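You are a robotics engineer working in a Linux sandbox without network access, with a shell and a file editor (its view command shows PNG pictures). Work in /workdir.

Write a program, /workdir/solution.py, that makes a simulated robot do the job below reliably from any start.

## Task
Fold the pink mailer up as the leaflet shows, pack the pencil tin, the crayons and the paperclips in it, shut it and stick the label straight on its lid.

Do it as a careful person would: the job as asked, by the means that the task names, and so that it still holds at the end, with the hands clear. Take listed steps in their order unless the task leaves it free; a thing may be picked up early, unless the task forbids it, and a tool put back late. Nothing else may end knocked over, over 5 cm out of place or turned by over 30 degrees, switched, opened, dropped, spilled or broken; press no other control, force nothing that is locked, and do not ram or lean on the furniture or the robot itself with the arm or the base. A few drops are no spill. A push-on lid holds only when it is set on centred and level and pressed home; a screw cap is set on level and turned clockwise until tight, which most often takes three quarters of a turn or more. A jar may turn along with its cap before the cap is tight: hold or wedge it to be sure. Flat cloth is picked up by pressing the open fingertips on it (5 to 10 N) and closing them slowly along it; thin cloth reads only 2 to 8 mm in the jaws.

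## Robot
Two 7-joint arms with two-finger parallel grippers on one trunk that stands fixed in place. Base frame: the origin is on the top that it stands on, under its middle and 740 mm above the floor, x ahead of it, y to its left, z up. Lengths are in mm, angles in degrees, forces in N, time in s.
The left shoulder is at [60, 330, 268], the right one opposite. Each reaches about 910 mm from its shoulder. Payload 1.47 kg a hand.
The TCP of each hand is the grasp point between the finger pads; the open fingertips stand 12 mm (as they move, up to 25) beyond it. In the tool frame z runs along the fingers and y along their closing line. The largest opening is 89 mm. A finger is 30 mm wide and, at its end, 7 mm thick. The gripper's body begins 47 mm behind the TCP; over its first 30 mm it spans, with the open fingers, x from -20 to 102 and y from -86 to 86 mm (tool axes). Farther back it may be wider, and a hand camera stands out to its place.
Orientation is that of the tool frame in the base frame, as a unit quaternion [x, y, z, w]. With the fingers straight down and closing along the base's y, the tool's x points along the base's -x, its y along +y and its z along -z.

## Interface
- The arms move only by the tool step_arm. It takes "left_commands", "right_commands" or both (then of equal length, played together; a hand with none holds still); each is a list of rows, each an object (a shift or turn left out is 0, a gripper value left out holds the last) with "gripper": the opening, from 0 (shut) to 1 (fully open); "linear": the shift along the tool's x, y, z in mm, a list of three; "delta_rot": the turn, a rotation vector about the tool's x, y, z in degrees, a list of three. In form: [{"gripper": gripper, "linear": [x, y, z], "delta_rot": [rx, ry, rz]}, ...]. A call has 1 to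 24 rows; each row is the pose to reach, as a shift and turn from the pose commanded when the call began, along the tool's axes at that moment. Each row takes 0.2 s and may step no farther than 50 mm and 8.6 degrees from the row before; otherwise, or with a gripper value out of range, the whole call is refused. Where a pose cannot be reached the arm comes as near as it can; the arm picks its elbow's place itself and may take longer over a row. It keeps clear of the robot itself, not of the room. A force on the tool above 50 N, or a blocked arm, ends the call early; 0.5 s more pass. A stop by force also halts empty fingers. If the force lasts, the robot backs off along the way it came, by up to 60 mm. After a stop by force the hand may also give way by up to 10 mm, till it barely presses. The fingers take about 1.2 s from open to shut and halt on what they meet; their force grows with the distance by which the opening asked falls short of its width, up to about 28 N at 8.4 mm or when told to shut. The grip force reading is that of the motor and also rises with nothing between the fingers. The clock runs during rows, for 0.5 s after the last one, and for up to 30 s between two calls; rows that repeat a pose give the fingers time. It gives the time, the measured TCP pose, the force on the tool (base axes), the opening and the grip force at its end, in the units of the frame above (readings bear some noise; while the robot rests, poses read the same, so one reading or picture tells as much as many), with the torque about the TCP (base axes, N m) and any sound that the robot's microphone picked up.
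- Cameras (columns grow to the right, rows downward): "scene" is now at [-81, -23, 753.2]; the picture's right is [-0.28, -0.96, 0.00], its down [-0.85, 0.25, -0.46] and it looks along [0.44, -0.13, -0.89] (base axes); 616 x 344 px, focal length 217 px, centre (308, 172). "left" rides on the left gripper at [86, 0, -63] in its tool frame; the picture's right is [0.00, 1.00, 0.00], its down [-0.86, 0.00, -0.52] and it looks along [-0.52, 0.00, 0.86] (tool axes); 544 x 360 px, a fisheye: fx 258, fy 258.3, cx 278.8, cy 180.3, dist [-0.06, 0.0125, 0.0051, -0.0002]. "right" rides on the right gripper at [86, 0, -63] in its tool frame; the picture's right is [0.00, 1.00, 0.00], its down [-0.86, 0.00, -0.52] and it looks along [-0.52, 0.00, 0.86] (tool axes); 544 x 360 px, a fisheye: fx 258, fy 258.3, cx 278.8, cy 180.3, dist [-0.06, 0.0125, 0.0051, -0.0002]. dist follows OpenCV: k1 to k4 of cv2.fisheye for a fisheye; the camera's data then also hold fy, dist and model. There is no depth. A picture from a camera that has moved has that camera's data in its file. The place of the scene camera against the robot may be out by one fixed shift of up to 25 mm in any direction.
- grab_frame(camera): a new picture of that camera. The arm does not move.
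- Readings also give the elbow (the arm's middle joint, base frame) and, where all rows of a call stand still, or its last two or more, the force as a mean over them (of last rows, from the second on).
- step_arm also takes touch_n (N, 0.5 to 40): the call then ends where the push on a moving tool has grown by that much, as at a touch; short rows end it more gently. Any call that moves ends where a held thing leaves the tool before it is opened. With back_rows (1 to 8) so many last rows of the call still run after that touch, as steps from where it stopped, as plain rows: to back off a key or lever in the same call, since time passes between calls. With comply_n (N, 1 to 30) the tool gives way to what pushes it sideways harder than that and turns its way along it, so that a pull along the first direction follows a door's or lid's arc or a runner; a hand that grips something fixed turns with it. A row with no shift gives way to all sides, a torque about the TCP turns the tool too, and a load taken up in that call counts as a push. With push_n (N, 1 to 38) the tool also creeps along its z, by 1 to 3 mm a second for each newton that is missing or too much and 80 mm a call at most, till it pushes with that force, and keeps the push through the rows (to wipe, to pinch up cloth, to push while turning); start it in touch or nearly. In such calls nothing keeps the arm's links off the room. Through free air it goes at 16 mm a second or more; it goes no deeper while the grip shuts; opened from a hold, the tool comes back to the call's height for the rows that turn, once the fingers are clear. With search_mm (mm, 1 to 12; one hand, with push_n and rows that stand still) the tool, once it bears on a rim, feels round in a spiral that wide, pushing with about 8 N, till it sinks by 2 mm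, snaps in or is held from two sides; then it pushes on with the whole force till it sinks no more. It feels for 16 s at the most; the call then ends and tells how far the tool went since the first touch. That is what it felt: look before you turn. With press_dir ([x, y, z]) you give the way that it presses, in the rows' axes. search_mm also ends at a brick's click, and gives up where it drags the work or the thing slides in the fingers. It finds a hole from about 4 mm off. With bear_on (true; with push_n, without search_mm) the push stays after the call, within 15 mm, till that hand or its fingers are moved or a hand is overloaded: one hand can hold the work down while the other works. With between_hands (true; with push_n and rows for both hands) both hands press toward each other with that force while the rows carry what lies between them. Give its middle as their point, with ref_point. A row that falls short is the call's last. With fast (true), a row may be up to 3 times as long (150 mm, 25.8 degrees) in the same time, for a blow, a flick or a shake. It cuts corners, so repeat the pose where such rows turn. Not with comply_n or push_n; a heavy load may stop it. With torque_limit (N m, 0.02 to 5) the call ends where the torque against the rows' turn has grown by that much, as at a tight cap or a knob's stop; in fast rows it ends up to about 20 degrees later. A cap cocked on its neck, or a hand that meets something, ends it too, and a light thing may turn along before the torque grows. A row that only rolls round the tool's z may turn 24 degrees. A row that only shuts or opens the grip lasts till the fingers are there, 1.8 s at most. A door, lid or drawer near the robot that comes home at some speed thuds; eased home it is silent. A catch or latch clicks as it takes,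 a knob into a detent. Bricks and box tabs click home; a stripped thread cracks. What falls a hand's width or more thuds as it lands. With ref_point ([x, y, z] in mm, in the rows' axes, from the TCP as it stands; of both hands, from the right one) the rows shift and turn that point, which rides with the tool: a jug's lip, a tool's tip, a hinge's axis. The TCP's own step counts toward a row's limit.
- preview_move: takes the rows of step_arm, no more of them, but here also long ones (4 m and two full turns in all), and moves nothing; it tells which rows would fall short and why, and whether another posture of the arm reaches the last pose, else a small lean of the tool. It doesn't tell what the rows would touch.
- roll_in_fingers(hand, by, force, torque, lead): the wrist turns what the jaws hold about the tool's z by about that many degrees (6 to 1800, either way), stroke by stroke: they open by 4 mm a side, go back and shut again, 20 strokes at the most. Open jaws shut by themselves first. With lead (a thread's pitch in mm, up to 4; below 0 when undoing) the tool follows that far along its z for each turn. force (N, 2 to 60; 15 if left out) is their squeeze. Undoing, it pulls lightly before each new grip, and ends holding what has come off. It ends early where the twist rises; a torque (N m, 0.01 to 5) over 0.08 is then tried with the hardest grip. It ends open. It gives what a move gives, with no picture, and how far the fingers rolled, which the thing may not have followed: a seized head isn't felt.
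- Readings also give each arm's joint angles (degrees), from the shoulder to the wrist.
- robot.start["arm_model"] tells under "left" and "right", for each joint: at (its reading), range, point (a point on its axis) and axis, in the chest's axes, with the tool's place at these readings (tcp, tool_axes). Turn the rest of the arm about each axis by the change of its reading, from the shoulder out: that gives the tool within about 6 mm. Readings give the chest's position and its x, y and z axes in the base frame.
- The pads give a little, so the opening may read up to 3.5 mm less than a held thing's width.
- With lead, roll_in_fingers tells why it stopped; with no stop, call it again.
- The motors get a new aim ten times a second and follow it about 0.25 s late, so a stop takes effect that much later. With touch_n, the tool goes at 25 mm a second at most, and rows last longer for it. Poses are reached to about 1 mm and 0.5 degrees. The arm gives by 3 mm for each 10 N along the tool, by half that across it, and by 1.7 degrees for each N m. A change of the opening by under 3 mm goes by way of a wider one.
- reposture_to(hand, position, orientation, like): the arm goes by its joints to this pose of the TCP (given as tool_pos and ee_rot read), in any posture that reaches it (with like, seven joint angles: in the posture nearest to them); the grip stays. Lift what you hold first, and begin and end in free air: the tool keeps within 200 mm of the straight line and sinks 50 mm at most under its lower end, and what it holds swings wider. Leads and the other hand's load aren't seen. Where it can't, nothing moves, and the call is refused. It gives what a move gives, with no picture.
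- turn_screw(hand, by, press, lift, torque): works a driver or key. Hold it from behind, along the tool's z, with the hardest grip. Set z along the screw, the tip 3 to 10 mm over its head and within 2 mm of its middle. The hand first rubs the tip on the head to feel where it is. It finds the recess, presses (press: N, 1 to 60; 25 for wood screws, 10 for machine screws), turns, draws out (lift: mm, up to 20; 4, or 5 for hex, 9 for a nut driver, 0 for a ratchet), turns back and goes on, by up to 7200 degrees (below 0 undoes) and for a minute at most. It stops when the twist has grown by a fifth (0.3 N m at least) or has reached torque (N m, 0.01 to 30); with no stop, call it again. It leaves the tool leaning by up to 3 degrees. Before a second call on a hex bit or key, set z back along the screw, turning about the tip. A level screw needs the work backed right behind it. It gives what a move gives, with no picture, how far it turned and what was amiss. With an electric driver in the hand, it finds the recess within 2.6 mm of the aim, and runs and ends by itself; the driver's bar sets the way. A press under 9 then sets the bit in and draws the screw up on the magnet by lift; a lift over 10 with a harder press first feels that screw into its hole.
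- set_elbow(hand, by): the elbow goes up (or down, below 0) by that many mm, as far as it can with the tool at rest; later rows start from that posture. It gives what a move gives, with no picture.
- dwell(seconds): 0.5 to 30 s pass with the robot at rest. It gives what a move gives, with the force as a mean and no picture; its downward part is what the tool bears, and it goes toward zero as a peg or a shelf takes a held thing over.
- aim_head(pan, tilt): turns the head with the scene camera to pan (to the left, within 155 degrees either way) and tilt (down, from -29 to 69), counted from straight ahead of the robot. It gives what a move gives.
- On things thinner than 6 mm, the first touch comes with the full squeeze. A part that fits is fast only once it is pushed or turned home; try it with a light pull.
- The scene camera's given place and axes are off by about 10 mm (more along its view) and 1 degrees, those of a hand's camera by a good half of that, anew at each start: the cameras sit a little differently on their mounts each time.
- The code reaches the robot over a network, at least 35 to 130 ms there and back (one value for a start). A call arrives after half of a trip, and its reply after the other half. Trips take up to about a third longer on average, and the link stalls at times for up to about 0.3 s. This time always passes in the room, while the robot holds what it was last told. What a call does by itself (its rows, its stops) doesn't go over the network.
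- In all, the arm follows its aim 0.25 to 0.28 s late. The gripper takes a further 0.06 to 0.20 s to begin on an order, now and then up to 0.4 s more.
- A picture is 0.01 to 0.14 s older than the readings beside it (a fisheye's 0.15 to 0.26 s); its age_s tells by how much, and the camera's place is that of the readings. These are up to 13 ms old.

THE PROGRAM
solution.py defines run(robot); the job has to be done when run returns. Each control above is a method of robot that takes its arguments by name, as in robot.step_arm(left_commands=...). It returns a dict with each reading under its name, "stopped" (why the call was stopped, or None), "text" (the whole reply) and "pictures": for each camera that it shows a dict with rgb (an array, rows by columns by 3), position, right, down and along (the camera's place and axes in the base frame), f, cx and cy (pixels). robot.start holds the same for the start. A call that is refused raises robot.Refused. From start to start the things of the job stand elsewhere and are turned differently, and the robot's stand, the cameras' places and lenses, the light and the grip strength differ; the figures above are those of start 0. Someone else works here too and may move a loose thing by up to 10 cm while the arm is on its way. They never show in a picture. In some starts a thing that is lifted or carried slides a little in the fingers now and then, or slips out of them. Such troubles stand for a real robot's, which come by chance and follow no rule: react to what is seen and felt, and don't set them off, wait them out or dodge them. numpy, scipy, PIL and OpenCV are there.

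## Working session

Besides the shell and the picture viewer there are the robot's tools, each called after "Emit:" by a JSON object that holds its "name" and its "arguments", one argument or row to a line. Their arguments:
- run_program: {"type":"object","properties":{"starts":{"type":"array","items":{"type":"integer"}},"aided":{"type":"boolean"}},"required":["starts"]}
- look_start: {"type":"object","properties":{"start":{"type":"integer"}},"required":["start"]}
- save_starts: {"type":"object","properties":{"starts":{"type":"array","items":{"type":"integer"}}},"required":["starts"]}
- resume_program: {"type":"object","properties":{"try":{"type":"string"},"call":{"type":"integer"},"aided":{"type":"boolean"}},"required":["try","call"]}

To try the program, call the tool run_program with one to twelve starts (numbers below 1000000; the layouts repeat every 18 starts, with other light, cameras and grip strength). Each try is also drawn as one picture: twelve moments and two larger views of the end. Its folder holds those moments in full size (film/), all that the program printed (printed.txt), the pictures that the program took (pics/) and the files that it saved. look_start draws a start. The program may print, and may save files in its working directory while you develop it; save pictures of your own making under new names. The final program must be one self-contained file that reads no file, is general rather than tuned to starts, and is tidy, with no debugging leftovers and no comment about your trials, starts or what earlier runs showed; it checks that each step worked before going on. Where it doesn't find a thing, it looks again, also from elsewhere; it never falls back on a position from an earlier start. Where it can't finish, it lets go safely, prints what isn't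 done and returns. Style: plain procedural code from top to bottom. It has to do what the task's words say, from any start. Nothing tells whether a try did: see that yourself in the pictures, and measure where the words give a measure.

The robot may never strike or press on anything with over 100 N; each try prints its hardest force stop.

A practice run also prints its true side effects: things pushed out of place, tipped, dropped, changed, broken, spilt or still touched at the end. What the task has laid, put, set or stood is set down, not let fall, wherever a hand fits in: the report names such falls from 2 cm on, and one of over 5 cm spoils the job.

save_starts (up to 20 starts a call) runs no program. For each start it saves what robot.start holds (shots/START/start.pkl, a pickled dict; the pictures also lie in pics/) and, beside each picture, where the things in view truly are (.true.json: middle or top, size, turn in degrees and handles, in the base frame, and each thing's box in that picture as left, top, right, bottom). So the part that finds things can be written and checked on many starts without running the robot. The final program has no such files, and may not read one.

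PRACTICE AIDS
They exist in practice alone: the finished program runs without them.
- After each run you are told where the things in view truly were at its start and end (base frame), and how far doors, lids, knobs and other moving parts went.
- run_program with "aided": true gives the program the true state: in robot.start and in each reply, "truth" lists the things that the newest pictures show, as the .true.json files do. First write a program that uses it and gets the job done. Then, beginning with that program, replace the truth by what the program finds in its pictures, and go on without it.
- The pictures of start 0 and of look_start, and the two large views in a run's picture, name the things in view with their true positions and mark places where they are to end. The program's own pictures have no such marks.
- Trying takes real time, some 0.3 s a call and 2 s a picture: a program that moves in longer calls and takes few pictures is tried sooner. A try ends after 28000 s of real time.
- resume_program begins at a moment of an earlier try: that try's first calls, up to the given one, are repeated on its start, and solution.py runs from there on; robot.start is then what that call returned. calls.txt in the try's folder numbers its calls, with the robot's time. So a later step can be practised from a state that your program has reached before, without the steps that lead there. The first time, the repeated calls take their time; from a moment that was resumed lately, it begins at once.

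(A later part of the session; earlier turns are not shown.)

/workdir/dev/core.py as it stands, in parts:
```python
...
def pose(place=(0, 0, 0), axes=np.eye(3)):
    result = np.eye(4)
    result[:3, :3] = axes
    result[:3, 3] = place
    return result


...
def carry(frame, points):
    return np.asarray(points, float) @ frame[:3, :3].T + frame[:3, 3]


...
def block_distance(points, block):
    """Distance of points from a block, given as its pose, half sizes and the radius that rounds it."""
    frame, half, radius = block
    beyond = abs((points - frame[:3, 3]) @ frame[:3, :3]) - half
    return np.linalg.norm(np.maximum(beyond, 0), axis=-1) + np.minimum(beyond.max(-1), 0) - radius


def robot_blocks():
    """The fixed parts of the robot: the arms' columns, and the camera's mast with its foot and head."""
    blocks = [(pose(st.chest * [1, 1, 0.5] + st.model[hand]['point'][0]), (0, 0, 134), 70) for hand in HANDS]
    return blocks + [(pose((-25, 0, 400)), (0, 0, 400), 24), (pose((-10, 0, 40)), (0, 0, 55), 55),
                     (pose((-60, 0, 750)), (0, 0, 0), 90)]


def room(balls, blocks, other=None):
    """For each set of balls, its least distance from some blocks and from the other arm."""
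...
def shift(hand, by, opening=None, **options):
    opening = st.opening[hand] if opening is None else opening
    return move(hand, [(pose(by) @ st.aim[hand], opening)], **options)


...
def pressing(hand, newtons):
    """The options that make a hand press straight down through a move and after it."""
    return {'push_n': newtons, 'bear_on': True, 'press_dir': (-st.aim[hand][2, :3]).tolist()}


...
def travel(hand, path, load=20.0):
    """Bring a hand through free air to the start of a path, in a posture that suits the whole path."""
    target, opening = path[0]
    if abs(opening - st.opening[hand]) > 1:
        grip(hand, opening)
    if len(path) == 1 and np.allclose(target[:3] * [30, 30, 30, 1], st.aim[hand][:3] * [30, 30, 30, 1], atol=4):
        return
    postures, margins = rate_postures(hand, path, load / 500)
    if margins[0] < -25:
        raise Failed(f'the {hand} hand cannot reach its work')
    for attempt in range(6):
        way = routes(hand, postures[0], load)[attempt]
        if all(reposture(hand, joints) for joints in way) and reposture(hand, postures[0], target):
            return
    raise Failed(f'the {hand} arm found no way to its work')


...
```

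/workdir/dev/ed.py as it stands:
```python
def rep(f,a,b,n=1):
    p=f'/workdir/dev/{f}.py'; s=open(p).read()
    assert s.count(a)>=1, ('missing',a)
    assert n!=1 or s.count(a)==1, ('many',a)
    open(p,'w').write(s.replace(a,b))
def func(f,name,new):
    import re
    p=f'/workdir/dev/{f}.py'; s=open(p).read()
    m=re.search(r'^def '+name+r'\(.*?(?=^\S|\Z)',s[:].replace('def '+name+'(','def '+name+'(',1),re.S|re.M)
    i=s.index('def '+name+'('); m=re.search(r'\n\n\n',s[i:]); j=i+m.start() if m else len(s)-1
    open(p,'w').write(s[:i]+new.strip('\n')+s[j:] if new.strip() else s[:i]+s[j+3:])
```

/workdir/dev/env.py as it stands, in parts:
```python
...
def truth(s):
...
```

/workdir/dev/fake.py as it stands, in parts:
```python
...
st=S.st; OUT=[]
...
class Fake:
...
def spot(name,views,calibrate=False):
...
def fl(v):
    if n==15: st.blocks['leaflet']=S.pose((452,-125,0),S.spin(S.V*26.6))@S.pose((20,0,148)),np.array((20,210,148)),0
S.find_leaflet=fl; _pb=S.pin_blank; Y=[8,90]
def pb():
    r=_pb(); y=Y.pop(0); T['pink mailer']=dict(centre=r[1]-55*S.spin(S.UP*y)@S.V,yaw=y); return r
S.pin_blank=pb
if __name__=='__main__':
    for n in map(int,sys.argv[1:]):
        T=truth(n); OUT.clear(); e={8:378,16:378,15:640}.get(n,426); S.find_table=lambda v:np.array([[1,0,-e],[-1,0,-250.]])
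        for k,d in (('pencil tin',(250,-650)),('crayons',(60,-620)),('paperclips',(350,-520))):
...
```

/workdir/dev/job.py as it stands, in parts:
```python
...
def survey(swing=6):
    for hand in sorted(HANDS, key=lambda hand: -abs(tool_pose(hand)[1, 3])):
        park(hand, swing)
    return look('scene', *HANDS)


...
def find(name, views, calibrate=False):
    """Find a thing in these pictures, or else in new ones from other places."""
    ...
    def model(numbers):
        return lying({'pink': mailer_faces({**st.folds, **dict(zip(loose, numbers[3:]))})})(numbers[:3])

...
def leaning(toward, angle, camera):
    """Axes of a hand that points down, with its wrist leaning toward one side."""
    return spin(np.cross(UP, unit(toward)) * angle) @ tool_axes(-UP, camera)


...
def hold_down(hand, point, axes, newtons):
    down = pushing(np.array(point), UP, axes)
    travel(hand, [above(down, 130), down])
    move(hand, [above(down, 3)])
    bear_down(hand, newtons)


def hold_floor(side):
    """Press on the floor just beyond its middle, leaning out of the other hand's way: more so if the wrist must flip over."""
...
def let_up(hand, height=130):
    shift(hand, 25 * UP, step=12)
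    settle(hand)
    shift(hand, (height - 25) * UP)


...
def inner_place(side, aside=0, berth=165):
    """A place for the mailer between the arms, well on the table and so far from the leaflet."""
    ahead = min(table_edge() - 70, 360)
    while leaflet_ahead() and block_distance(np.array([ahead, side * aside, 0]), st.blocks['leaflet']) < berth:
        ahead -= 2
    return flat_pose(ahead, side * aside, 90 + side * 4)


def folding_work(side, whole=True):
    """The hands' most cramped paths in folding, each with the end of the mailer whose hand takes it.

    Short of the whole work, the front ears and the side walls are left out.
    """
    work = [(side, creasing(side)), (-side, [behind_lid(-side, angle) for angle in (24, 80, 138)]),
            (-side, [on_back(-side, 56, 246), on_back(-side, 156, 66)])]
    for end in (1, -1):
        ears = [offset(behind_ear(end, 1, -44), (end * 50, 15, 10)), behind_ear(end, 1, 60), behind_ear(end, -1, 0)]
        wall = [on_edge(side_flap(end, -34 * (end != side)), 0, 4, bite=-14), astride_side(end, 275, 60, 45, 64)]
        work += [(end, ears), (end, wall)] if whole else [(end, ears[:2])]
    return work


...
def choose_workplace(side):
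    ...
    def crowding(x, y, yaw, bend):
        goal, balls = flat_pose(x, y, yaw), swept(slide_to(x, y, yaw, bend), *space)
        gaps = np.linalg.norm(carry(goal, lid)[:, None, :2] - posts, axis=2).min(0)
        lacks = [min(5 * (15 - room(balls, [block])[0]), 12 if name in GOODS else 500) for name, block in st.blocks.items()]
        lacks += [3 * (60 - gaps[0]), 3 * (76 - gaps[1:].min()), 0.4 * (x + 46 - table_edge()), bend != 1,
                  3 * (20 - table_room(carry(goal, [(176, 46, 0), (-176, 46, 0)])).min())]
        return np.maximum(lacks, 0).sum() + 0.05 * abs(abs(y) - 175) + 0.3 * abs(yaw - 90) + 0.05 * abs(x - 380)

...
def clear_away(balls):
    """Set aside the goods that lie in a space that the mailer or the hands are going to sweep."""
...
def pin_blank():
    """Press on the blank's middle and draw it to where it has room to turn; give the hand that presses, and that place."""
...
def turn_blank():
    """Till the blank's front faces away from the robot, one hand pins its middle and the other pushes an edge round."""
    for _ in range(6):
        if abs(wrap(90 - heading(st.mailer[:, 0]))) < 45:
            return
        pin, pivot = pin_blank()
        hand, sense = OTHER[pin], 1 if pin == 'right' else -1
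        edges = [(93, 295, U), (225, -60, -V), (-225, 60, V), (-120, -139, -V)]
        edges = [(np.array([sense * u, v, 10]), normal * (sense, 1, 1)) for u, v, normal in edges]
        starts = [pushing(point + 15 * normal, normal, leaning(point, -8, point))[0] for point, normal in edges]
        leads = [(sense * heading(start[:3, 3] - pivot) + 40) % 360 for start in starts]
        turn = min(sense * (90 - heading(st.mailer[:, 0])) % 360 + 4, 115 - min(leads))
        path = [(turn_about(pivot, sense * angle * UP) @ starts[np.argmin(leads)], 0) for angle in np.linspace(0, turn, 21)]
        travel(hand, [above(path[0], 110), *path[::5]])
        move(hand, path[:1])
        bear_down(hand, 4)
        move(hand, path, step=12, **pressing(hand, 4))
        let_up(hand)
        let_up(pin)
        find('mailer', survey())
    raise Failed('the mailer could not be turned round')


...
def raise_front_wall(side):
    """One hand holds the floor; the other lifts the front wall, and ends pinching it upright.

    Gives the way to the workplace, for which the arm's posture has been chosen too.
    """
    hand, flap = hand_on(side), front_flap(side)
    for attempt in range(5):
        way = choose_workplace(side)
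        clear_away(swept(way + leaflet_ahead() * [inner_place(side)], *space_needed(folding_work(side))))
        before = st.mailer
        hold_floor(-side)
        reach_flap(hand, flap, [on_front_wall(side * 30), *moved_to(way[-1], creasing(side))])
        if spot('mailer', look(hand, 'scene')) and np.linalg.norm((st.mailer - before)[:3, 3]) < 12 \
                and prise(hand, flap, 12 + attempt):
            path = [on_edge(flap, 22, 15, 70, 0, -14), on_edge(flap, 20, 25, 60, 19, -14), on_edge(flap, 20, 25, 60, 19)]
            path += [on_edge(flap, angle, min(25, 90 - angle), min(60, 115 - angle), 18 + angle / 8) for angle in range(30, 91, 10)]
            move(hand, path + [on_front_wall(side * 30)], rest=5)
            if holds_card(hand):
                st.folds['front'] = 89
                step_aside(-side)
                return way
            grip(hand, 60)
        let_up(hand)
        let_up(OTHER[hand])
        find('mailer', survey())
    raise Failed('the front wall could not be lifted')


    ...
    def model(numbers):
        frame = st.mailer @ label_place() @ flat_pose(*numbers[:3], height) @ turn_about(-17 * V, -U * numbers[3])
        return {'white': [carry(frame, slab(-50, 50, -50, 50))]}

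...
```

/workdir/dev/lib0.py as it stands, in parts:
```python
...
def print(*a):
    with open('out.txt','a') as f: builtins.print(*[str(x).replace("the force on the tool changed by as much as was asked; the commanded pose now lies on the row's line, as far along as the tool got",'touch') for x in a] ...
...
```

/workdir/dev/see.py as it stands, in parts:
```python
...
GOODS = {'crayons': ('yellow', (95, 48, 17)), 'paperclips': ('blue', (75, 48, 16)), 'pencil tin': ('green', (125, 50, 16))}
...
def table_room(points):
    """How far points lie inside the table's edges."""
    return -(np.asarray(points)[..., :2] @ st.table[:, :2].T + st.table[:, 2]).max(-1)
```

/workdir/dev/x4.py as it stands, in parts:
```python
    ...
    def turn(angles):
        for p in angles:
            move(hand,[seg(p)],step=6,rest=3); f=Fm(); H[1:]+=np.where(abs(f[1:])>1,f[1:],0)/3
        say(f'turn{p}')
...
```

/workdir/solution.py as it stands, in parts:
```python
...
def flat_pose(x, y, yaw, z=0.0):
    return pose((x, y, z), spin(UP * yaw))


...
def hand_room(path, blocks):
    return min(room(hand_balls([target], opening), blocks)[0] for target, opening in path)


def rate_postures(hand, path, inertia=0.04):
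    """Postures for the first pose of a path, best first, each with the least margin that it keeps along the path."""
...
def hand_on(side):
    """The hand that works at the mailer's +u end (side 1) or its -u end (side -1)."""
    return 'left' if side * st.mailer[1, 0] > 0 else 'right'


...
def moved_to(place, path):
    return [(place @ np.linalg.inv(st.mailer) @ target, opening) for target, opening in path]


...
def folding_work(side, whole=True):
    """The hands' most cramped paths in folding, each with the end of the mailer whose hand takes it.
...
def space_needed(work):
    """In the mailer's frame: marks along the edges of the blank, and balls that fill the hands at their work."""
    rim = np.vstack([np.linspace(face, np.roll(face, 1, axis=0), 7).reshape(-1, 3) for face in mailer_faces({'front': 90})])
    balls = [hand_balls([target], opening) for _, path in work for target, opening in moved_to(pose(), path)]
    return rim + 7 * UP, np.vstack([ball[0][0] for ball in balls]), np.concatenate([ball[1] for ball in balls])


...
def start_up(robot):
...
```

```bash
cd /workdir && python - <<'E'
import sys; sys.path.insert(0,'dev')
from ed import *
func('job','pin_blank','''
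def drag_blank(goal):
    """Press on the flat blank's middle and draw that to a point; give the hand, which goes on pressing."""
    middle = carry(st.mailer, 55 * V)
    hand = 'left' if middle[1] > 0 else 'right'
    hold_down(hand, (0, 55, 3), st.mailer[:3, :3].T @ leaning(middle - st.model[hand]['point'][0], 20, U), 14)
    shift(hand, goal - middle, step=3, **pressing(hand, 14))
    st.mailer = pose(goal - middle) @ st.mailer
    return hand


def choose_pivot():
    """The nearest point about which the blank has room to turn."""
    pivots = np.insert(np.mgrid[130:300:5, -130:131:5].reshape(2, -1).T, 2, 0, axis=1)
    costs = sum(np.clip(308 - block_distance(pivots, block), 0, 8 if name in GOODS else 300) for name, block in st.blocks.items())
    return pivots[np.argmin(costs + np.linalg.norm(pivots - carry(st.mailer, 55 * V), axis=1) / 10)]
''')
rep('job',"""        pin, pivot = pin_blank()
""","""        pivot = choose_pivot()
        clear_away((pivot[None, None], np.array([285])))
        pin = drag_blank(pivot)
""")
rep('job',"""        before = st.mailer
        hold_floor(-side)""","""        if side * st.mailer[1, 3] < 0:
            let_up(drag_blank(carry(inner_place(side, 120, 195), 55 * V)))
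            find('mailer', survey())
            continue
        before = st.mailer
        hold_floor(-side)""")
rep('job',"for attempt in range(5):\n        way = choose","for attempt in range(6):\n        way = choose")
rep('job',"""                  3 * (20 - table_room(carry(goal, [(176, 46, 0), (-176, 46, 0)])).min())]""","""                  3 * (20 - table_room(carry(goal, [(176, 46, 0), (-176, 46, 0)])).min()),
                  3 * (10 - room((carry(goal, space[1])[None], space[2]), robot_blocks())[0])]""")
s=open('dev/fake.py').read()
s=s.replace("_pb=S.pin_blank; Y=[8,90]","_pb=S.drag_blank; Y=[8,90,90]").replace("def pb():\n    r=_pb();","def pb(g):\n    r=_pb(g);").replace("centre=r[1]-55","centre=g-55").replace("S.pin_blank=pb","S.drag_blank=pb")
s=s.replace("np.array([[1,0,-e],[-1,0,-250.]])","np.array([[1,0,-e],[-1,0,-250.]]+[[0,1,-425],[-1,0,-45]]*(n==15))")
open('dev/fake.py','w').write(s)
E
./b core see job dbg && ./f 15 2>&1 | tail -80; grep -h "turn_blank" runs/070_start{15,33}/out.txt; python dev/lg.py 070_start15 30 70 | cut -c1-110 | grep push_n
```

```text
01:26:07
15 choose_workplace 1 344,115,85 gap-8 cra:rlean12cam-40 ASIDEcrar[504. 178.] pap:rlean19cam-59 ASIDEpapr[253.  62.] pap:llean12cam-59 ASIDEpapl[529. 293.] pen:llean12cam-27 ASIDEpenl[599. 384.] choose_workplace 1 344,115,85 gap42 hold_down<break_long_creases:1242R=10 crease_back_wall:1282R=8 fold_ears_at:1310R=-7f fold_ears_at:1310L=19f hold_down<hold_flap:977L=21f reach_flap<raise_side:1329L=19f cra:llean12cam118 pap:llean12cam121 pen:llean12cam153 fold_wing:1641R=2  peel_label:1770R=17f | arm@hold_down<break_long_creases:1242R=-5 robot@raise_back_wall:1267R=-2 robot@crease_back_wall:1282R=-1 robot@crease_back_wall:1283R=-7 miss@crease_back_wall:1289R=-89 robot@peel_label:1770R=3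 robot@peel_label:1771R=5 robot@lay_label:1823R=10 robot@lay_label:1824R=10 robot@park<lay_label:1825R=10 | end 976
#70 140s turn_blank  156,-131,81 leaflet [ 537. -129.  125.] 0 d(-1,-1,-0.0)  
#71 137s turn_blank  153,-126,81 leaflet [ 536. -132.  125.] -0 d(-1,-1,0.1)  
32 step 60 R tip[1.0,53.7,4.8] w0 F[1.7,-0.6,11.4] comply_n push_n   
33 step 64 R tip[-23.9,16.6,4.4] w0 F[3.3,4.8,14.3] push_n   
36 step 71 L tip[100.0,256.0,2.1] w0 F[-0.8,-0.6,2.4] comply_n push_n   
37 step 73 L tip[100.2,256.1,2.1] w0 F[-1.7,-1.1,4.3] comply_n push_n   
38 step 78 L tip[-83.1,281.6,2.4] w0 F[4.1,1.0,5.6] push_n   
39 step 84 L tip[-247.4,172.3,2.2] w0 F[1.8,2.9,4.0] push_n   
40 step 87 L tip[-290.5,72.8,2.1] w0 F[1.7,5.6,4.8] push_n   
53 step 107 R tip[-1.6,52.9,4.4] w0 F[-0.9,-2.2,13.2] comply_n push_n   
54 step 108 R tip[0.8,50.5,4.4] w0 F[-4.3,4.3,11.7] push_n   
57 step 115 L tip[225.1,-98.0,2.1] w0 F[-0.0,0.7,2.2] comply_n push_n   
58 step 118 L tip[225.1,-98.0,2.1] w0 F[-0.8,0.7,4.2] comply_n push_n   
59 step 123 L tip[259.8,125.4,2.2] w0 F[2.2,-4.4,4.2] push_n   
60 step 127 L tip[162.1,265.7,2.1] w0 F[4.3,-3.0,5.3] push_n   
```

```bash
cd /workdir && cat > dev/t3.py <<'E'
import sys; sys.path.insert(0,'/workdir/dev'); import fake as F
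from fake import *
from solution import *
F.n=15; F.T=truth(15); r=Fake(15); S.start_up(r); st.table=np.array([[1,0,-660],[0,1,-425],[-1,0,-45.]]); F.fl(0)
for k in('mailer','label'): F.spot(k,0)
S.survey(); st.mailer=flat_pose(250,120,90); side=1
work=folding_work(side,False); space=space_needed(work); lid=space[0][space[0][:,1]>139]; posts=[(-10,0),(60,330),(60,-330)]
for p in [(344,115,85),(360,130,85),(360,160,85),(380,160,85),(380,190,85),(380,205,90),(380,220,85),(380,190,80),(396,220,80)]:
    g=flat_pose(*p); lf=st.blocks['leaflet']
    print(p,'card',room((carry(g,space[0])[None],0),[lf]).round(),'hands',[int(hand_room(moved_to(g,pa),[lf])) for e,pa in work],'robot',[int(hand_room(moved_to(g,pa),robot_blocks())) for e,pa in work],np.linalg.norm(carry(g,lid)[:,None,:2]-posts,axis=2).min(0).round()[:2],[int(rate_postures(hand_on(e),moved_to(g,pa))[1][0]) for e,pa in work])
E
python dev/t3.py
```

```text
(344, 115, 85) card [48.] hands [63, 15, 110, 155, 67] robot [190, 11, 78, 53, 91] [57. 71.] [44, 45, 29, 23, 19]
(360, 130, 85) card [33.] hands [60, 1, 97, 164, 52] robot [201, 29, 99, 72, 113] [78. 79.] [45, 45, 31, 23, 13]
(360, 160, 85) card [35.] hands [83, 1, 104, 193, 52] robot [185, 40, 101, 81, 119] [105.  50.] [41, 43, 13, 31, 24]
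(380, 160, 85) card [17.] hands [73, -16, 87, 189, 34] robot [203, 57, 118, 100, 136] [114.  50.] [45, 44, 25, 37, 27]
(380, 190, 85) card [18.] hands [100, -16, 104, 219, 34] robot [191, 72, 90, 108, 126] [140.  22.] [43, 37, 23, 45, 37]
(380, 205, 90) card [9.] hands [122, -30, 112, 242, 23] robot [185, 77, 98, 93, 147] [132.  32.] [41, 45, 30, 39, 41]
(380, 220, 85) card [20.] hands [128, -16, 125, 249, 34] robot [182, 91, 63, 117, 118] [161.   4.] [41, 30, 22, 45, 45]
(380, 190, 80) card [27.] hands [93, -5, 106, 210, 46] robot [193, 81, 69, 127, 100] [147.   6.] [45, 25, 11, 45, 31]
(396, 220, 80) card [15.] hands [116, -19, 118, 238, 32] robot [200, 102, 51, 152, 110] [176.  17.] [45, 25, 19, 45, 45]
```

```bash
cd /workdir && python - <<'E'
import sys; sys.path.insert(0,'dev')
from ed import *
rep('job',"for angle in (24, 80, 138)]","for angle in (24, 80, 130)]")
rep('job',"3 * (10 - room((carry(goal","3 * (25 - room((carry(goal")
E
./b core see job dbg && V=crease_back ./f 15 2>&1 | tail -80; ./f 0 1 2 3 4 5 6 7 8 9 10 11 12 13 14 16 17 | cut -d' ' -f1,3,4 | tr '\n' ';'; grep -h choose_work runs/06[59]_*/out.txt | cut -d' ' -f4,5 | tr '\n' ';'; ls -d runs/06[59]_* | sed 's/.*start//' | awk '{printf $1%18" "}'
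```

```text
01:27:36
15 choose_workplace 1 360,115,85 gap-8 cra:rlean12cam-40 ASIDEcrar[504. 178.] pap:rlean19cam-59 ASIDEpapr[253.  62.] pap:llean12cam-59 ASIDEpapl[529. 293.] pen:llean12cam-27 ASIDEpenl[599. 384.] choose_workplace 1 360,115,85 gap26 crease_back_wall:1282R=15 
15 r [124 70 308] cam-95 lean0 [ 3 -36 59 117 31 85 149] m15 
15 r [434 -74 263] cam-56 lean20 [ 25 -3  0 115 21 72 74] m45 fold_ears_at:1310R=-7f fold_ears_at:1310L=24f hold_down<hold_flap:977L=21f reach_flap<raise_side:1329L=19f cra:llean12cam118 pap:llean12cam121 pen:llean12cam153 fold_wing:1641R=2  peel_label:1770R=17f | robot@crease_back_wall:1282R=5 robot@crease_back_wall:1283R=0 robot@peel_label:1770R=3 robot@peel_label:1771R=5 robot@lay_label:1823R=10 robot@lay_label:1824R=10 robot@park<lay_label:1825R=10 | end 972
0 -1 380,-115,95;1 -1 380,-160,90;2 -1 380,-160,90;3 1 380,160,90;4 1 380,160,90;5 -1 380,-115,95;6 1 380,160,90;7 1 396,115,90;8 -1 348,-115,95;9 1 396,100,95;10 1 380,160,90;11 1 380,160,90;12 1 380,160,90;13 1 380,160,90;14 -1 380,-160,90;16 -1 348,-145,95;17 1 396,175,95;-1 380,-160,90;1 376,70,100;-1 380,-115,95;1 380,160,90;-1 348,-115,95;1 396,85,80;1 380,160,90;1 380,160,90;1 380,160,90;-1 380,-160,90;1 396,190,95;-1 344,-100,95;-1 344,-100,95;-1 352,-115,95;1 380,160,90;2 4 5 6 8 9 11 13 14 17 15 15 16 4 
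```

```bash
cd /workdir && ./f 7 8 9 16 17 | cut -c1-700; sed -i 's/3 \* (25 - room((carry(goal/0 * (25 - room((carry(goal/' solution.py; echo; ./f 7 8 9 16 17 | cut -c1-700;  ./b core see job dbg
```

```text
7 choose_workplace 1 396,115,90 gap11 fold_ears_at:1310R=8 fold_ears_at:1310L=22f cra:rlean12cam-23 pap:rlean28cam109 pen:llean14cam81 ASIDEpenl[ 200. -170.] pen:llean12cam80  | | end 753
8 choose_workplace -1 348,-115,95 gap34 reach_flap<raise_front_wall:1214R=17 crease_back_wall:1282L=10 fold_ears_at:1310L=-10f fold_ears_at:1310R=20f cra:rlean40cam21 ASIDEcrar[ 292. -464.] cra:rlean19cam21 pap:rlean12cam-58 pen:rlean28cam-74 fold_wing:1641R=12  | robot@raise_back_wall:1267L=1 robot@crease_back_wall:1282L=1 robot@crease_back_wall:1283L=-6 miss@crease_back_wall:1289L=-84 | end 731
9 choose_workplace 1 396,100,95 gap-8 cra:llean12cam99 ASIDEcral[ 313. -298.] fold_ears_at:1310R=14 fold_ears_at:1310L=8f cra:llean12cam99 pap:llean2cam-57 pen:llean7cam119  | arm@hold_down<break_long_creases:1242R=8 miss@leave_front_wall:1011L=-699 miss@leave_front_wall:1012L=-694 miss@hold_down<hold_flap:977L=-640 | end 746
16 choose_workplace -1 348,-145,95 gap-8 pap:rlean12cam-11 ASIDEpapr[ 313. -507.] reach_flap<raise_front_wall:1214R=17 crease_back_wall:1282L=6 fold_ears_at:1310L=11 fold_ears_at:1310R=11 cra:rlean12cam-30 pap:rlean12cam-11 pen:rlean12cam-9 fold_wing:1641R=12  | robot@raise_back_wall:1267L=11 robot@crease_back_wall:1282L=-5 robot@crease_back_wall:1283L=-9 | end 727
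17 choose_workplace 1 396,175,95 gap16 fold_ears_at:1310L=11 cra:llean12cam99 pap:llean12cam6 pen:llean12cam-1  | | end 722

7 choose_workplace 1 396,115,90 gap11 fold_ears_at:1310R=8 fold_ears_at:1310L=22f cra:rlean12cam-23 pap:rlean28cam109 pen:llean14cam81 ASIDEpenl[ 200. -170.] pen:llean12cam80  | | end 753
8 choose_workplace -1 348,-115,95 gap34 reach_flap<raise_front_wall:1214R=17 crease_back_wall:1282L=10 fold_ears_at:1310L=-10f fold_ears_at:1310R=20f cra:rlean40cam21 ASIDEcrar[ 292. -464.] cra:rlean19cam21 pap:rlean12cam-58 pen:rlean28cam-74 fold_wing:1641R=12  | robot@raise_back_wall:1267L=1 robot@crease_back_wall:1282L=1 robot@crease_back_wall:1283L=-6 miss@crease_back_wall:1289L=-84 | end 731
9 choose_workplace 1 396,100,95 gap-8 cra:llean12cam99 ASIDEcral[ 313. -298.] fold_ears_at:1310R=14 fold_ears_at:1310L=8f cra:llean12cam99 pap:llean2cam-57 pen:llean7cam119  | arm@hold_down<break_long_creases:1242R=8 miss@leave_front_wall:1011L=-699 miss@leave_front_wall:1012L=-694 miss@hold_down<hold_flap:977L=-640 | end 746
16 choose_workplace -1 348,-100,100 gap-8 pap:rlean12cam-11 ASIDEpapr[ 313. -507.] reach_flap<raise_front_wall:1214R=17 crease_back_wall:1282L=7 fold_ears_at:1310L=-15f fold_ears_at:1310R=13 cra:rlean12cam-30 pap:rlean12cam-11 pen:rlean12cam-9 fold_wing:1641R=12  | robot@raise_back_wall:1267L=-4 robot@crease_back_wall:1282L=-3 robot@crease_back_wall:1283L=-9 miss@crease_back_wall:1289L=-136 robot@push_in_ear:1300L=4 | end 737
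17 choose_workplace 1 396,175,95 gap16 fold_ears_at:1310L=11 cra:llean12cam99 pap:llean12cam6 pen:llean12cam-1  | | end 722
01:41:14
```

Emit:
{"name": "run_program", "arguments": {
  "starts": [15,51,21,34],
  "aided": true
}}

```text
start 15: the program ran to its end; ended at 1001 s after 581 calls; force stops 10, the hardest at 77 N; side effects: none; picture: runs/071_start15/film.png
truly, at the start (base frame, mm): pink mailer middle [113.0, -151.0, 2.0], turned -93.0 degrees; pencil tin middle [323.0, 153.0, 8.0], turned 153.0 degrees; pink mailer inside top [117.0, -151.0, 3.0], turned -93.0 degrees; crayons middle [169.0, 237.0, 9.0], turned -62.0 degrees; paperclips middle [69.0, 216.0, 8.0], turned 121.0 degrees; label middle [289.0, -464.0, 75.0], turned -87.0 degrees; leaflet middle [549.0, -125.0, 133.0], turned -91.0 degrees; pink mailer left lid wing middle [321.0, -37.0, 2.0], turned to 0.0 degrees (shut 90.0, open 0.0); pink mailer right lid wing middle [307.0, -287.0, 2.0], turned to 0.0 degrees (shut 90.0, open 0.0); pink mailer tuck flap middle [410.0, -167.0, 2.0], turned to -0.0 degrees (shut 90.0, open 0.0); pink mailer lid middle [314.0, -162.0, 2.0], turned to -0.0 degrees (shut 90.0, open 0.0); label feeder middle [322.0, -463.0, 38.0], turned -87.0 degrees; pink mailer right back ear middle [206.0, -290.0, 2.0], turned to 0.0 degrees (shut 90.0, open 0.0); pink mailer left back ear middle [221.0, -23.0, 2.0], turned to 0.0 degrees (shut 90.0, open 0.0); pink mailer back wall middle [215.0, -156.0, 2.0], turned to -0.0 degrees (shut 90.0, open 0.0); pink mailer right outer wall middle [105.0, -297.0, 2.0], turned to -0.0 degrees (shut 90.0, open 0.0)
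truly, at the end (base frame, mm): pink mailer middle [341.0, 119.0, 2.0], turned 94.0 degrees; pencil tin middle [606.0, 248.0, 8.0], turned 108.0 degrees; pink mailer inside top [337.0, 118.0, 3.0], turned 94.0 degrees; crayons middle [554.0, 249.0, 9.0], turned -71.0 degrees; paperclips middle [533.0, 347.0, 8.0], turned 154.0 degrees; label middle [289.0, -464.0, 75.0], turned -87.0 degrees; pink mailer right wall top middle [334.0, 224.0, 76.0], turned to 92.1 degrees (shut 90.0, open 0.0); pink mailer right front ear middle [369.0, 226.0, 38.0], turned to 89.6 degrees (shut 90.0, open 0.0); pink mailer front wall middle [405.0, 123.0, 39.0], turned to 90.0 degrees (shut 90.0, open 0.0); pink mailer right lid wing middle [269.0, 239.0, 139.0], turned to 0.1 degrees (shut 90.0, open 0.0); pink mailer right outer wall middle [334.0, 227.0, 39.0], turned to 89.6 degrees (shut 90.0, open 0.0); pink mailer right inner wall middle [334.0, 220.0, 39.0], turned to 87.3 degrees (shut 90.0, open 0.0); pink mailer tuck flap middle [277.0, 114.0, 235.0], turned to -0.4 degrees (shut 90.0, open 0.0); pink mailer lid middle [277.0, 114.0, 139.0], turned to 0.2 degrees (shut 90.0, open 0.0); pink mailer left wall top middle [348.0, 14.0, 77.0], turned to 81.3 degrees (shut 90.0, open 0.0); pink mailer back wall middle [277.0, 114.0, 39.0], turned to 89.8 degrees (shut 90.0, open 0.0)
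truly, parts that move: pink mailer left lid wing turns from 90 (shut) to 0 (open) degrees: 0 at the start, 0 to 2.4 on the way, 0.9 at the end; pink mailer right lid wing turns from 90 (shut) to 0 (open) degrees: 0 at the start, 0 to 0.1 on the way, 0.1 at the end; pink mailer tuck flap turns from 90 (shut) to 0 (open) degrees: -0 at the start, -0.6 to -0 on the way, -0.4 at the end; pink mailer lid turns from 90 (shut) to 0 (open) degrees: -0 at the start, -13.7 to 6.8 on the way, 0.2 at the end; pink mailer right back ear turns from 90 (shut) to 0 (open) degrees: 0 at the start, -69.8 to 153.3 on the way, 89.6 at the end; pink mailer left back ear turns from 90 (shut) to 0 (open) degrees: 0 at the start, -69.8 to 158.3 on the way, 89.6 at the end; pink mailer back wall turns from 90 (shut) to 0 (open) degrees: -0 at the start, -0 to 159.6 on the way, 89.8 at the end; pink mailer right outer wall turns from 90 (shut) to 0 (open) degrees: -0 at the start, -0.1 to 90.3 on the way, 89.6 at the end
Stopped: the left arm found no way to its work. Not done: packing it, shutting it, sticking the label on.

start 51: the program ran to its end; ended at 1330 s after 770 calls; force stops 4, the hardest at 52 N; side effects: none; picture: runs/071_start51/film.png
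truly, at the start (base frame, mm): pink mailer middle [113.0, -151.0, 2.0], turned -93.0 degrees; pencil tin middle [323.0, 152.0, 8.0], turned 153.0 degrees; pink mailer inside top [117.0, -151.0, 3.0], turned -93.0 degrees; crayons middle [169.0, 237.0, 9.0], turned -62.0 degrees; paperclips middle [69.0, 216.0, 8.0], turned 121.0 degrees; label middle [288.0, -464.0, 75.0], turned -87.0 degrees; label feeder middle [321.0, -463.0, 38.0], turned -87.0 degrees; pink mailer right lid wing middle [307.0, -287.0, 2.0], turned to 0.0 degrees (shut 90.0, open 0.0); leaflet middle [549.0, -125.0, 133.0], turned -91.0 degrees; pink mailer left lid wing middle [321.0, -37.0, 2.0], turned to 0.0 degrees (shut 90.0, open 0.0); pink mailer tuck flap middle [410.0, -168.0, 2.0], turned to -0.0 degrees (shut 90.0, open 0.0); pink mailer left back ear middle [221.0, -23.0, 2.0], turned to 0.0 degrees (shut 90.0, open 0.0); pink mailer lid middle [314.0, -162.0, 2.0], turned to -0.0 degrees (shut 90.0, open 0.0); pink mailer right back ear middle [206.0, -290.0, 2.0], turned to 0.0 degrees (shut 90.0, open 0.0); pink mailer left inner wall middle [126.0, 76.0, 2.0], turned to 0.0 degrees (shut 90.0, open 0.0); pink mailer left wall top middle [124.0, 36.0, 2.0], turned to 0.0 degrees (shut 90.0, open 0.0)
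truly, at the end (base frame, mm): pink mailer middle [345.0, 51.0, 2.0], turned 95.0 degrees; label middle [348.0, 62.0, 76.0], turned -85.0 degrees; label feeder middle [321.0, -463.0, 38.0], turned -87.0 degrees; pink mailer right wall top middle [336.0, 156.0, 77.0], turned to 84.5 degrees (shut 90.0, open 0.0); pink mailer right outer wall middle [335.0, 159.0, 39.0], turned to 89.7 degrees (shut 90.0, open 0.0); pink mailer right inner wall middle [336.0, 152.0, 40.0], turned to 95.0 degrees (shut 90.0, open 0.0); pink mailer right lid wing middle [336.0, 143.0, 46.0], turned to 99.3 degrees (shut 90.0, open 0.0); leaflet middle [552.0, -125.0, 133.0], turned -91.0 degrees; pink mailer left wall top middle [354.0, -54.0, 77.0], turned to 82.0 degrees (shut 90.0, open 0.0); pink mailer lid middle [344.0, 51.0, 74.0], turned to 91.1 degrees (shut 90.0, open 0.0); pink mailer front wall middle [409.0, 56.0, 39.0], turned to 89.2 degrees (shut 90.0, open 0.0); pink mailer left outer wall middle [354.0, -57.0, 39.0], turned to 89.7 degrees (shut 90.0, open 0.0); pink mailer tuck flap middle [406.0, 56.0, 38.0], turned to 88.6 degrees (shut 90.0, open 0.0); pink mailer left inner wall middle [354.0, -50.0, 41.0], turned to 97.4 degrees (shut 90.0, open 0.0)
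truly, parts that move: pink mailer right lid wing turns from 90 (shut) to 0 (open) degrees: 0 at the start, 0 to 171.7 on the way, 99.3 at the end; pink mailer left lid wing turns from 90 (shut) to 0 (open) degrees: 0 at the start, 0 to 167.3 on the way, 97.5 at the end; pink mailer tuck flap turns from 90 (shut) to 0 (open) degrees: -0 at the start, -0.9 to 127.3 on the way, 88.6 at the end; pink mailer left back ear turns from 90 (shut) to 0 (open) degrees: 0 at the start, -73.7 to 154.8 on the way, 89.6 at the end; pink mailer lid turns from 90 (shut) to 0 (open) degrees: -0 at the start, -13.6 to 91.1 on the way, 91.1 at the end; pink mailer right back ear turns from 90 (shut) to 0 (open) degrees: 0 at the start, -73.7 to 154.7 on the way, 89.6 at the end; pink mailer left inner wall turns from 90 (shut) to 0 (open) degrees: 0 at the start, 0 to 109.2 on the way, 97.4 at the end; pink mailer left wall top turns from 90 (shut) to 0 (open) degrees: 0 at the start, 0 to 99.3 on the way, 82 at the end
The mailer is folded, packed, shut and labelled.

start 21: the program ran to its end; ended at 1008 s after 566 calls; force stops 0; side effects: none; picture: runs/071_start21/film.png
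truly, at the start (base frame, mm): pink mailer middle [314.0, 82.0, 2.0], turned 85.0 degrees; pencil tin middle [-3.0, -163.0, 8.0], turned -160.0 degrees; pink mailer inside top [310.0, 83.0, 3.0], turned 85.0 degrees; crayons middle [171.0, -269.0, 9.0], turned -67.0 degrees; paperclips middle [343.0, -298.0, 8.0], turned -35.0 degrees; pink mailer right front ear middle [426.0, 206.0, 2.0], turned to -0.0 degrees (shut 90.0, open 0.0); pink mailer right outer wall middle [327.0, 228.0, 2.0], turned to -0.0 degrees (shut 90.0, open 0.0); pink mailer right wall top middle [331.0, 268.0, 2.0], turned to 0.0 degrees (shut 90.0, open 0.0); pink mailer right inner wall middle [335.0, 308.0, 2.0], turned to 0.0 degrees (shut 90.0, open 0.0); pink mailer left front ear middle [401.0, -60.0, 2.0], turned to -0.0 degrees (shut 90.0, open 0.0); pink mailer front wall middle [415.0, 73.0, 2.0], turned to 0.0 degrees (shut 90.0, open 0.0); pink mailer left inner wall middle [293.0, -144.0, 2.0], turned to 0.0 degrees (shut 90.0, open 0.0); pink mailer left wall top middle [296.0, -104.0, 2.0], turned to 0.0 degrees (shut 90.0, open 0.0); pink mailer right back ear middle [226.0, 225.0, 2.0], turned to 0.0 degrees (shut 90.0, open 0.0); pink mailer left outer wall middle [300.0, -63.0, 2.0], turned to 0.0 degrees (shut 90.0, open 0.0); pink mailer back wall middle [213.0, 92.0, 2.0], turned to -0.0 degrees (shut 90.0, open 0.0)
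truly, at the end (base frame, mm): label middle [357.0, 60.0, 76.0], turned 93.0 degrees; pink mailer right wall top middle [351.0, 155.0, 77.0], turned to 86.3 degrees (shut 90.0, open 0.0); pink mailer right outer wall middle [350.0, 158.0, 39.0], turned to 89.7 degrees (shut 90.0, open 0.0); pink mailer right inner wall middle [351.0, 151.0, 40.0], turned to 93.1 degrees (shut 90.0, open 0.0); pink mailer right lid wing middle [351.0, 142.0, 46.0], turned to 99.1 degrees (shut 90.0, open 0.0); pink mailer left wall top middle [366.0, -55.0, 77.0], turned to 82.2 degrees (shut 90.0, open 0.0); pink mailer lid middle [358.0, 50.0, 74.0], turned to 91.1 degrees (shut 90.0, open 0.0); pink mailer left outer wall middle [366.0, -58.0, 39.0], turned to 89.7 degrees (shut 90.0, open 0.0); pink mailer front wall middle [423.0, 55.0, 39.0], turned to 89.2 degrees (shut 90.0, open 0.0); pink mailer tuck flap middle [420.0, 55.0, 38.0], turned to 88.6 degrees (shut 90.0, open 0.0); pink mailer left inner wall middle [366.0, -51.0, 40.0], turned to 97.2 degrees (shut 90.0, open 0.0)
truly, parts that move: pink mailer right front ear turns from 90 (shut) to 0 (open) degrees: -0 at the start, -5.4 to 150.2 on the way, 89.6 at the end; pink mailer right outer wall turns from 90 (shut) to 0 (open) degrees: -0 at the start, -0.1 to 90.4 on the way, 89.7 at the end; pink mailer right wall top turns from 90 (shut) to 0 (open) degrees: 0 at the start, 0 to 89.3 on the way, 86.3 at the end; pink mailer right inner wall turns from 90 (shut) to 0 (open) degrees: 0 at the start, 0 to 131.1 on the way, 93.1 at the end; pink mailer left front ear turns from 90 (shut) to 0 (open) degrees: -0 at the start, -5.4 to 147.3 on the way, 89.6 at the end; pink mailer front wall turns from 90 (shut) to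 0 (open) degrees: 0 at the start, 0 to 138.4 on the way, 89.2 at the end; pink mailer left inner wall turns from 90 (shut) to 0 (open) degrees: 0 at the start, 0 to 109.8 on the way, 97.2 at the end; pink mailer left wall top turns from 90 (shut) to 0 (open) degrees: 0 at the start, 0 to 82.2 on the way, 82.2 at the end
The mailer is folded, packed, shut and labelled.

start 34: the program ran to its end; ended at 897 s after 508 calls; force stops 0; side effects: none; picture: runs/071_start34/film.png
truly, at the start (base frame, mm): pink mailer middle [246.0, -178.0, 2.0], turned 75.0 degrees; pencil tin middle [188.0, -563.0, 8.0], turned 171.0 degrees; pink mailer inside top [242.0, -177.0, 3.0], turned 75.0 degrees; crayons middle [101.0, -664.0, 9.0], turned 150.0 degrees; paperclips middle [313.0, -427.0, 8.0], turned -11.0 degrees; label middle [23.0, 141.0, 75.0], turned 54.0 degrees; pink mailer right front ear middle [378.0, -75.0, 2.0], turned to -0.0 degrees (shut 90.0, open 0.0); pink mailer right inner wall middle [306.0, 41.0, 2.0], turned to 0.0 degrees (shut 90.0, open 0.0); pink mailer right wall top middle [295.0, 2.0, 2.0], turned to 0.0 degrees (shut 90.0, open 0.0); pink mailer right outer wall middle [284.0, -37.0, 2.0], turned to -0.0 degrees (shut 90.0, open 0.0); pink mailer front wall middle [344.0, -205.0, 2.0], turned to 0.0 degrees (shut 90.0, open 0.0); pink mailer right back ear middle [184.0, -23.0, 2.0], turned to 0.0 degrees (shut 90.0, open 0.0)
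truly, at the end (base frame, mm): label middle [307.0, -33.0, 76.0], turned 86.0 degrees; pink mailer left wall top middle [299.0, -151.0, 76.0], turned to 91.6 degrees (shut 90.0, open 0.0); pink mailer left outer wall middle [299.0, -155.0, 39.0], turned to 89.6 degrees (shut 90.0, open 0.0); pink mailer left lid wing middle [299.0, -139.0, 46.0], turned to 98.3 degrees (shut 90.0, open 0.0); pink mailer left inner wall middle [299.0, -148.0, 39.0], turned to 87.8 degrees (shut 90.0, open 0.0); pink mailer right wall top middle [315.0, 58.0, 77.0], turned to 82.6 degrees (shut 90.0, open 0.0); pink mailer lid middle [307.0, -47.0, 74.0], turned to 91.1 degrees (shut 90.0, open 0.0); pink mailer right outer wall middle [316.0, 62.0, 39.0], turned to 89.7 degrees (shut 90.0, open 0.0); pink mailer front wall middle [372.0, -51.0, 39.0], turned to 89.2 degrees (shut 90.0, open 0.0); pink mailer right inner wall middle [315.0, 55.0, 40.0], turned to 96.9 degrees (shut 90.0, open 0.0)
truly, parts that move: pink mailer right front ear turns from 90 (shut) to 0 (open) degrees: -0 at the start, -5.8 to 146.5 on the way, 89.6 at the end; pink mailer right inner wall turns from 90 (shut) to 0 (open) degrees: 0 at the start, 0 to 108.8 on the way, 96.9 at the end; pink mailer right wall top turns from 90 (shut) to 0 (open) degrees: 0 at the start, 0 to 82.6 on the way, 82.6 at the end; pink mailer right outer wall turns from 90 (shut) to 0 (open) degrees: -0 at the start, -0.2 to 90.2 on the way, 89.7 at the end; pink mailer front wall turns from 90 (shut) to 0 (open) degrees: 0 at the start, 0 to 138.6 on the way, 89.2 at the end; pink mailer right back ear turns from 90 (shut) to 0 (open) degrees: 0 at the start, -72.2 to 164.1 on the way, 89.6 at the end; pink mailer left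 front ear turns from 90 (shut) to 0 (open) degrees: -0 at the start, -5.8 to 148.1 on the way, 89.6 at the end; pink mailer left outer wall turns from 90 (shut) to 0 (open) degrees: -0 at the start, -0.1 to 90.3 on the way, 89.6 at the end
The mailer is folded, packed, shut and labelled.
```

```bash
cd /workdir; cp solution.py dev/sol_071.py; for s in 15 51; do grep -E "STOP|EXTRA|REFUSED|posture|plan_grasp|choose|pack|Stopped|NO" runs/071_start$s/out.txt | grep -v click | cut -c1-135; echo; done
```

```text
#69 137s choose_workplace 1 360,115,85 gap-8 d(-1,-1,0.2)  
#69 137s plan_grasp crayo right lean12 80 ASIDE507,178 d(-1,-1,0.2)  
  #90 STOP stopped (right hand): the force on the tool passed its limit at 50 N (the readings are from after the stop); the commanded p
  #90 posture right [ -6. -22.  -0. 104.  -0.  99.  -0.] got [33.3, 35.1, 2.9, 47.3, 6.6, 98.4, 65.3]
  #91 STOP stopped (right hand): the force on the tool passed its limit at 50 N (the readings are from after the stop); the commanded p
  #91 posture right [ 14.  11.   1.  63.   3. 107.  34.] got [27.2, 23.3, 2.7, 57.9, 5.1, 99.7, 51.3]
#97 183s plan_grasp paper right lean12 66 ASIDE223,76 d(-1,-1,0.2)  
  #100 EXTRA {'right hand out of reach, approached as far as the arm can': 'row 4 (row 4: the arm would meet the other arm; short by 12
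  #104 EXTRA {'right hand out of reach, approached as far as the arm can': 'row 1 (row 1: the arm would meet the other arm; short by 20
  #106 EXTRA {'right hand out of reach, approached as far as the arm can': 'row 1 (row 1: the arm would meet the other arm; short by 12
#114 204s plan_grasp paper right lean12 66 ASIDE254,48 d(-1,-1,0.2)  
  #117 EXTRA {'right hand out of reach, approached as far as the arm can': 'row 4 (row 4: the arm would meet the other arm; short by 10
  #121 EXTRA {'right hand out of reach, approached as far as the arm can': 'row 1 (row 1: the arm would meet the other arm; short by 18
  #123 EXTRA {'right hand out of reach, approached as far as the arm can': 'row 1 (row 1: the arm would meet the other arm; short by 11
#131 227s plan_grasp paper right lean12 66 ASIDE361,237 d(-1,-1,0.2)  
  #134 EXTRA {'right hand out of reach, approached as far as the arm can': 'row 4 (row 4: the arm would meet the other arm; short by 9.
#154 263s plan_grasp paper left lean12 66 ASIDE518,321 d(-1,-0,0.2)  
#177 292s plan_grasp penci left lean12 66 ASIDE642,206 d(-1,-0,0.2)  
  #187 STOP stopped in row 20 (left hand): the force on the tool passed its limit at 53 N (the readings are from after the stop); the c
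  #188 STOP stopped in row 2 (left hand): the force on the tool passed its limit at 67 N (the readings are from after the stop); the co
#214 354s choose_workplace 1 360,115,85 gap17 d(-1,-0,0.1)  
#487 859s plan_grasp crayo left lean14 80 d(-2,2,0.4)  
#501 879s plan_grasp crayo left lean7 80 d(-2,2,0.4)  
#514 901s plan_grasp crayo left lean14 80 d(-1,2,0.3)  
#527 923s plan_grasp crayo left lean29 80 d(-2,2,0.4)  
  #536 STOP stopped in row 3 (left hand): the held thing left the tool; the commanded pose is now the measured one
#539 942s plan_grasp crayo left lean14 80 d(-2,2,0.4)  
#552 961s plan_grasp crayo left lean20 80 d(-1,2,0.3)  
  #560 STOP stopped in row 1 (left hand): the held thing left the tool; the commanded pose is now the measured one
#565 979s plan_grasp crayo left lean14 80 d(-2,2,0.4)  
  #566 STOP stopped (left hand): the force on the tool passed its limit at 50 N (the readings are from after the stop); the commanded p
  #568 STOP stopped (left hand): the force on the tool passed its limit at 64 N (the readings are from after the stop); the commanded p
  #570 STOP stopped (left hand): the force on the tool passed its limit at 77 N (the readings are from after the stop); the commanded p
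  #570 posture left [  1.  20.  -0. 106.  13.  62.  82.] got [5.2, 5.6, -4.8, 93.2, 12.3, 81.2, 88.6]
  #571 STOP stopped (left hand): the force on the tool passed its limit at 58 N (the readings are from after the stop); the commanded p
  #571 posture left [ 3. 27. -3. 79. 13. 78. 86.] got [5.4, 4.9, -4.7, 94.7, 12.3, 78.9, 88.3]
  #573 STOP stopped (left hand): the force on the tool passed its limit at 50 N (the readings are from after the stop); the commanded p
  #575 STOP stopped (left hand): the force on the tool passed its limit at 50 N (the readings are from after the stop); the commanded p
Stopped: the left arm found no way to its work. Not done: packing it, shutting it, sticking the label on.

#70 136s choose_workplace 1 360,115,85 gap-8 d(-0,-0,0.1)  
#70 136s plan_grasp crayo right lean12 80 ASIDE508,177 d(-0,-0,0.1)  
  #91 STOP stopped (right hand): the force on the tool passed its limit at 50 N (the readings are from after the stop); the commanded p
  #91 posture right [ -6. -22.  -0. 104.  -0.  99.  -0.] got [30.3, 29.7, 5.0, 54.5, 4.6, 96.3, 62.2]
#97 183s plan_grasp paper right lean12 66 ASIDE225,75 d(-0,-0,0.1)  
  #100 EXTRA {'right hand out of reach, approached as far as the arm can': 'row 4 (row 4: the arm would meet the other arm; short by 10
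  #104 EXTRA {'right hand out of reach, approached as far as the arm can': 'row 1 (row 1: the arm would meet the other arm; short by 21
  #106 EXTRA {'right hand out of reach, approached as far as the arm can': 'row 1 (row 1: the arm would meet the other arm; short by 10
#114 205s plan_grasp paper right lean19 66 ASIDE227,80 d(-0,-0,0.1)  
#137 240s plan_grasp paper right lean12 66 ASIDE378,-331 d(-0,-0,0.1)  
#161 276s plan_grasp paper right lean12 66 ASIDE465,-432 d(-0,-0,0.1)  
#184 307s plan_grasp penci left lean12 66 ASIDE571,290 d(-0,-0,0.1)  
  #194 STOP stopped in row 21 (left hand): the force on the tool passed its limit at 50 N (the readings are from after the stop); the c
  #195 STOP stopped in row 2 (left hand): the force on the tool passed its limit at 52 N (the readings are from after the stop); the co
#221 370s choose_workplace 1 360,115,85 gap24 d(-0,1,-0.1)  
#492 871s plan_grasp crayo left lean2 66 d(-1,3,0.4)  
#511 901s pack crayo at[31.  5. 12.] yaw89 tilt0 d(-1,2,0.5)  
#511 901s plan_grasp paper right lean12 66 ASIDE549,-438 d(-1,2,0.5)  
#530 930s plan_grasp paper right lean12 66 d(-1,2,0.5)  
  #542 STOP stopped (right hand): the force on the tool passed its limit at 50 N (the readings are from after the stop); the commanded 
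  #542 posture right [ 13.  22.  53.  71.  -7. 101.  60.] got [-13.0, 15.2, 2.8, 76.4, 8.6, 96.3, 46.5]
#551 961s pack paper at[-30.  -0.  11.] yaw90 tilt0 d(-0,2,0.4)  
#551 961s plan_grasp penci left lean12 66 ASIDE552,365 d(-0,2,0.4)  
#570 990s plan_grasp penci left lean12 66 d(-0,2,0.3)  
#588 1018s pack penci at[ -6. -11.  28.] yaw-180 tilt1 d(-1,-1,0.6)  
  #635 posture right [ 38.   1.  -0. 130.  26.  41. 105.] got [18.7, 1.5, 19.2, 129.5, 25.0, 40.6, 105.8]
  #667 STOP stopped in row 3 (right hand): the held thing left the tool; the commanded pose is now the measured one
  #684 posture right [ 20.  -3.  -1. 114.  19.  77.  61.] got [2.5, -2.5, 15.5, 114.3, 19.7, 77.3, 60.2]
  #705 REFUSED reposture_to it found no way there; nothing moved [ 244. -525.  428.] [-115.  -30.   12.  130. -122.  -92.  -19.]
  #706 EXTRA {'right hand out of reach, approached as far as the arm can': "row 3 (row 3: the arm would meet the robot's body; short by
  #709 REFUSED reposture_to it found no way there; nothing moved [314.  24. 436.] [ 30. -35.  34. 129. -33.  54. -18.]
The mailer is folded, packed, shut and labelled.
```

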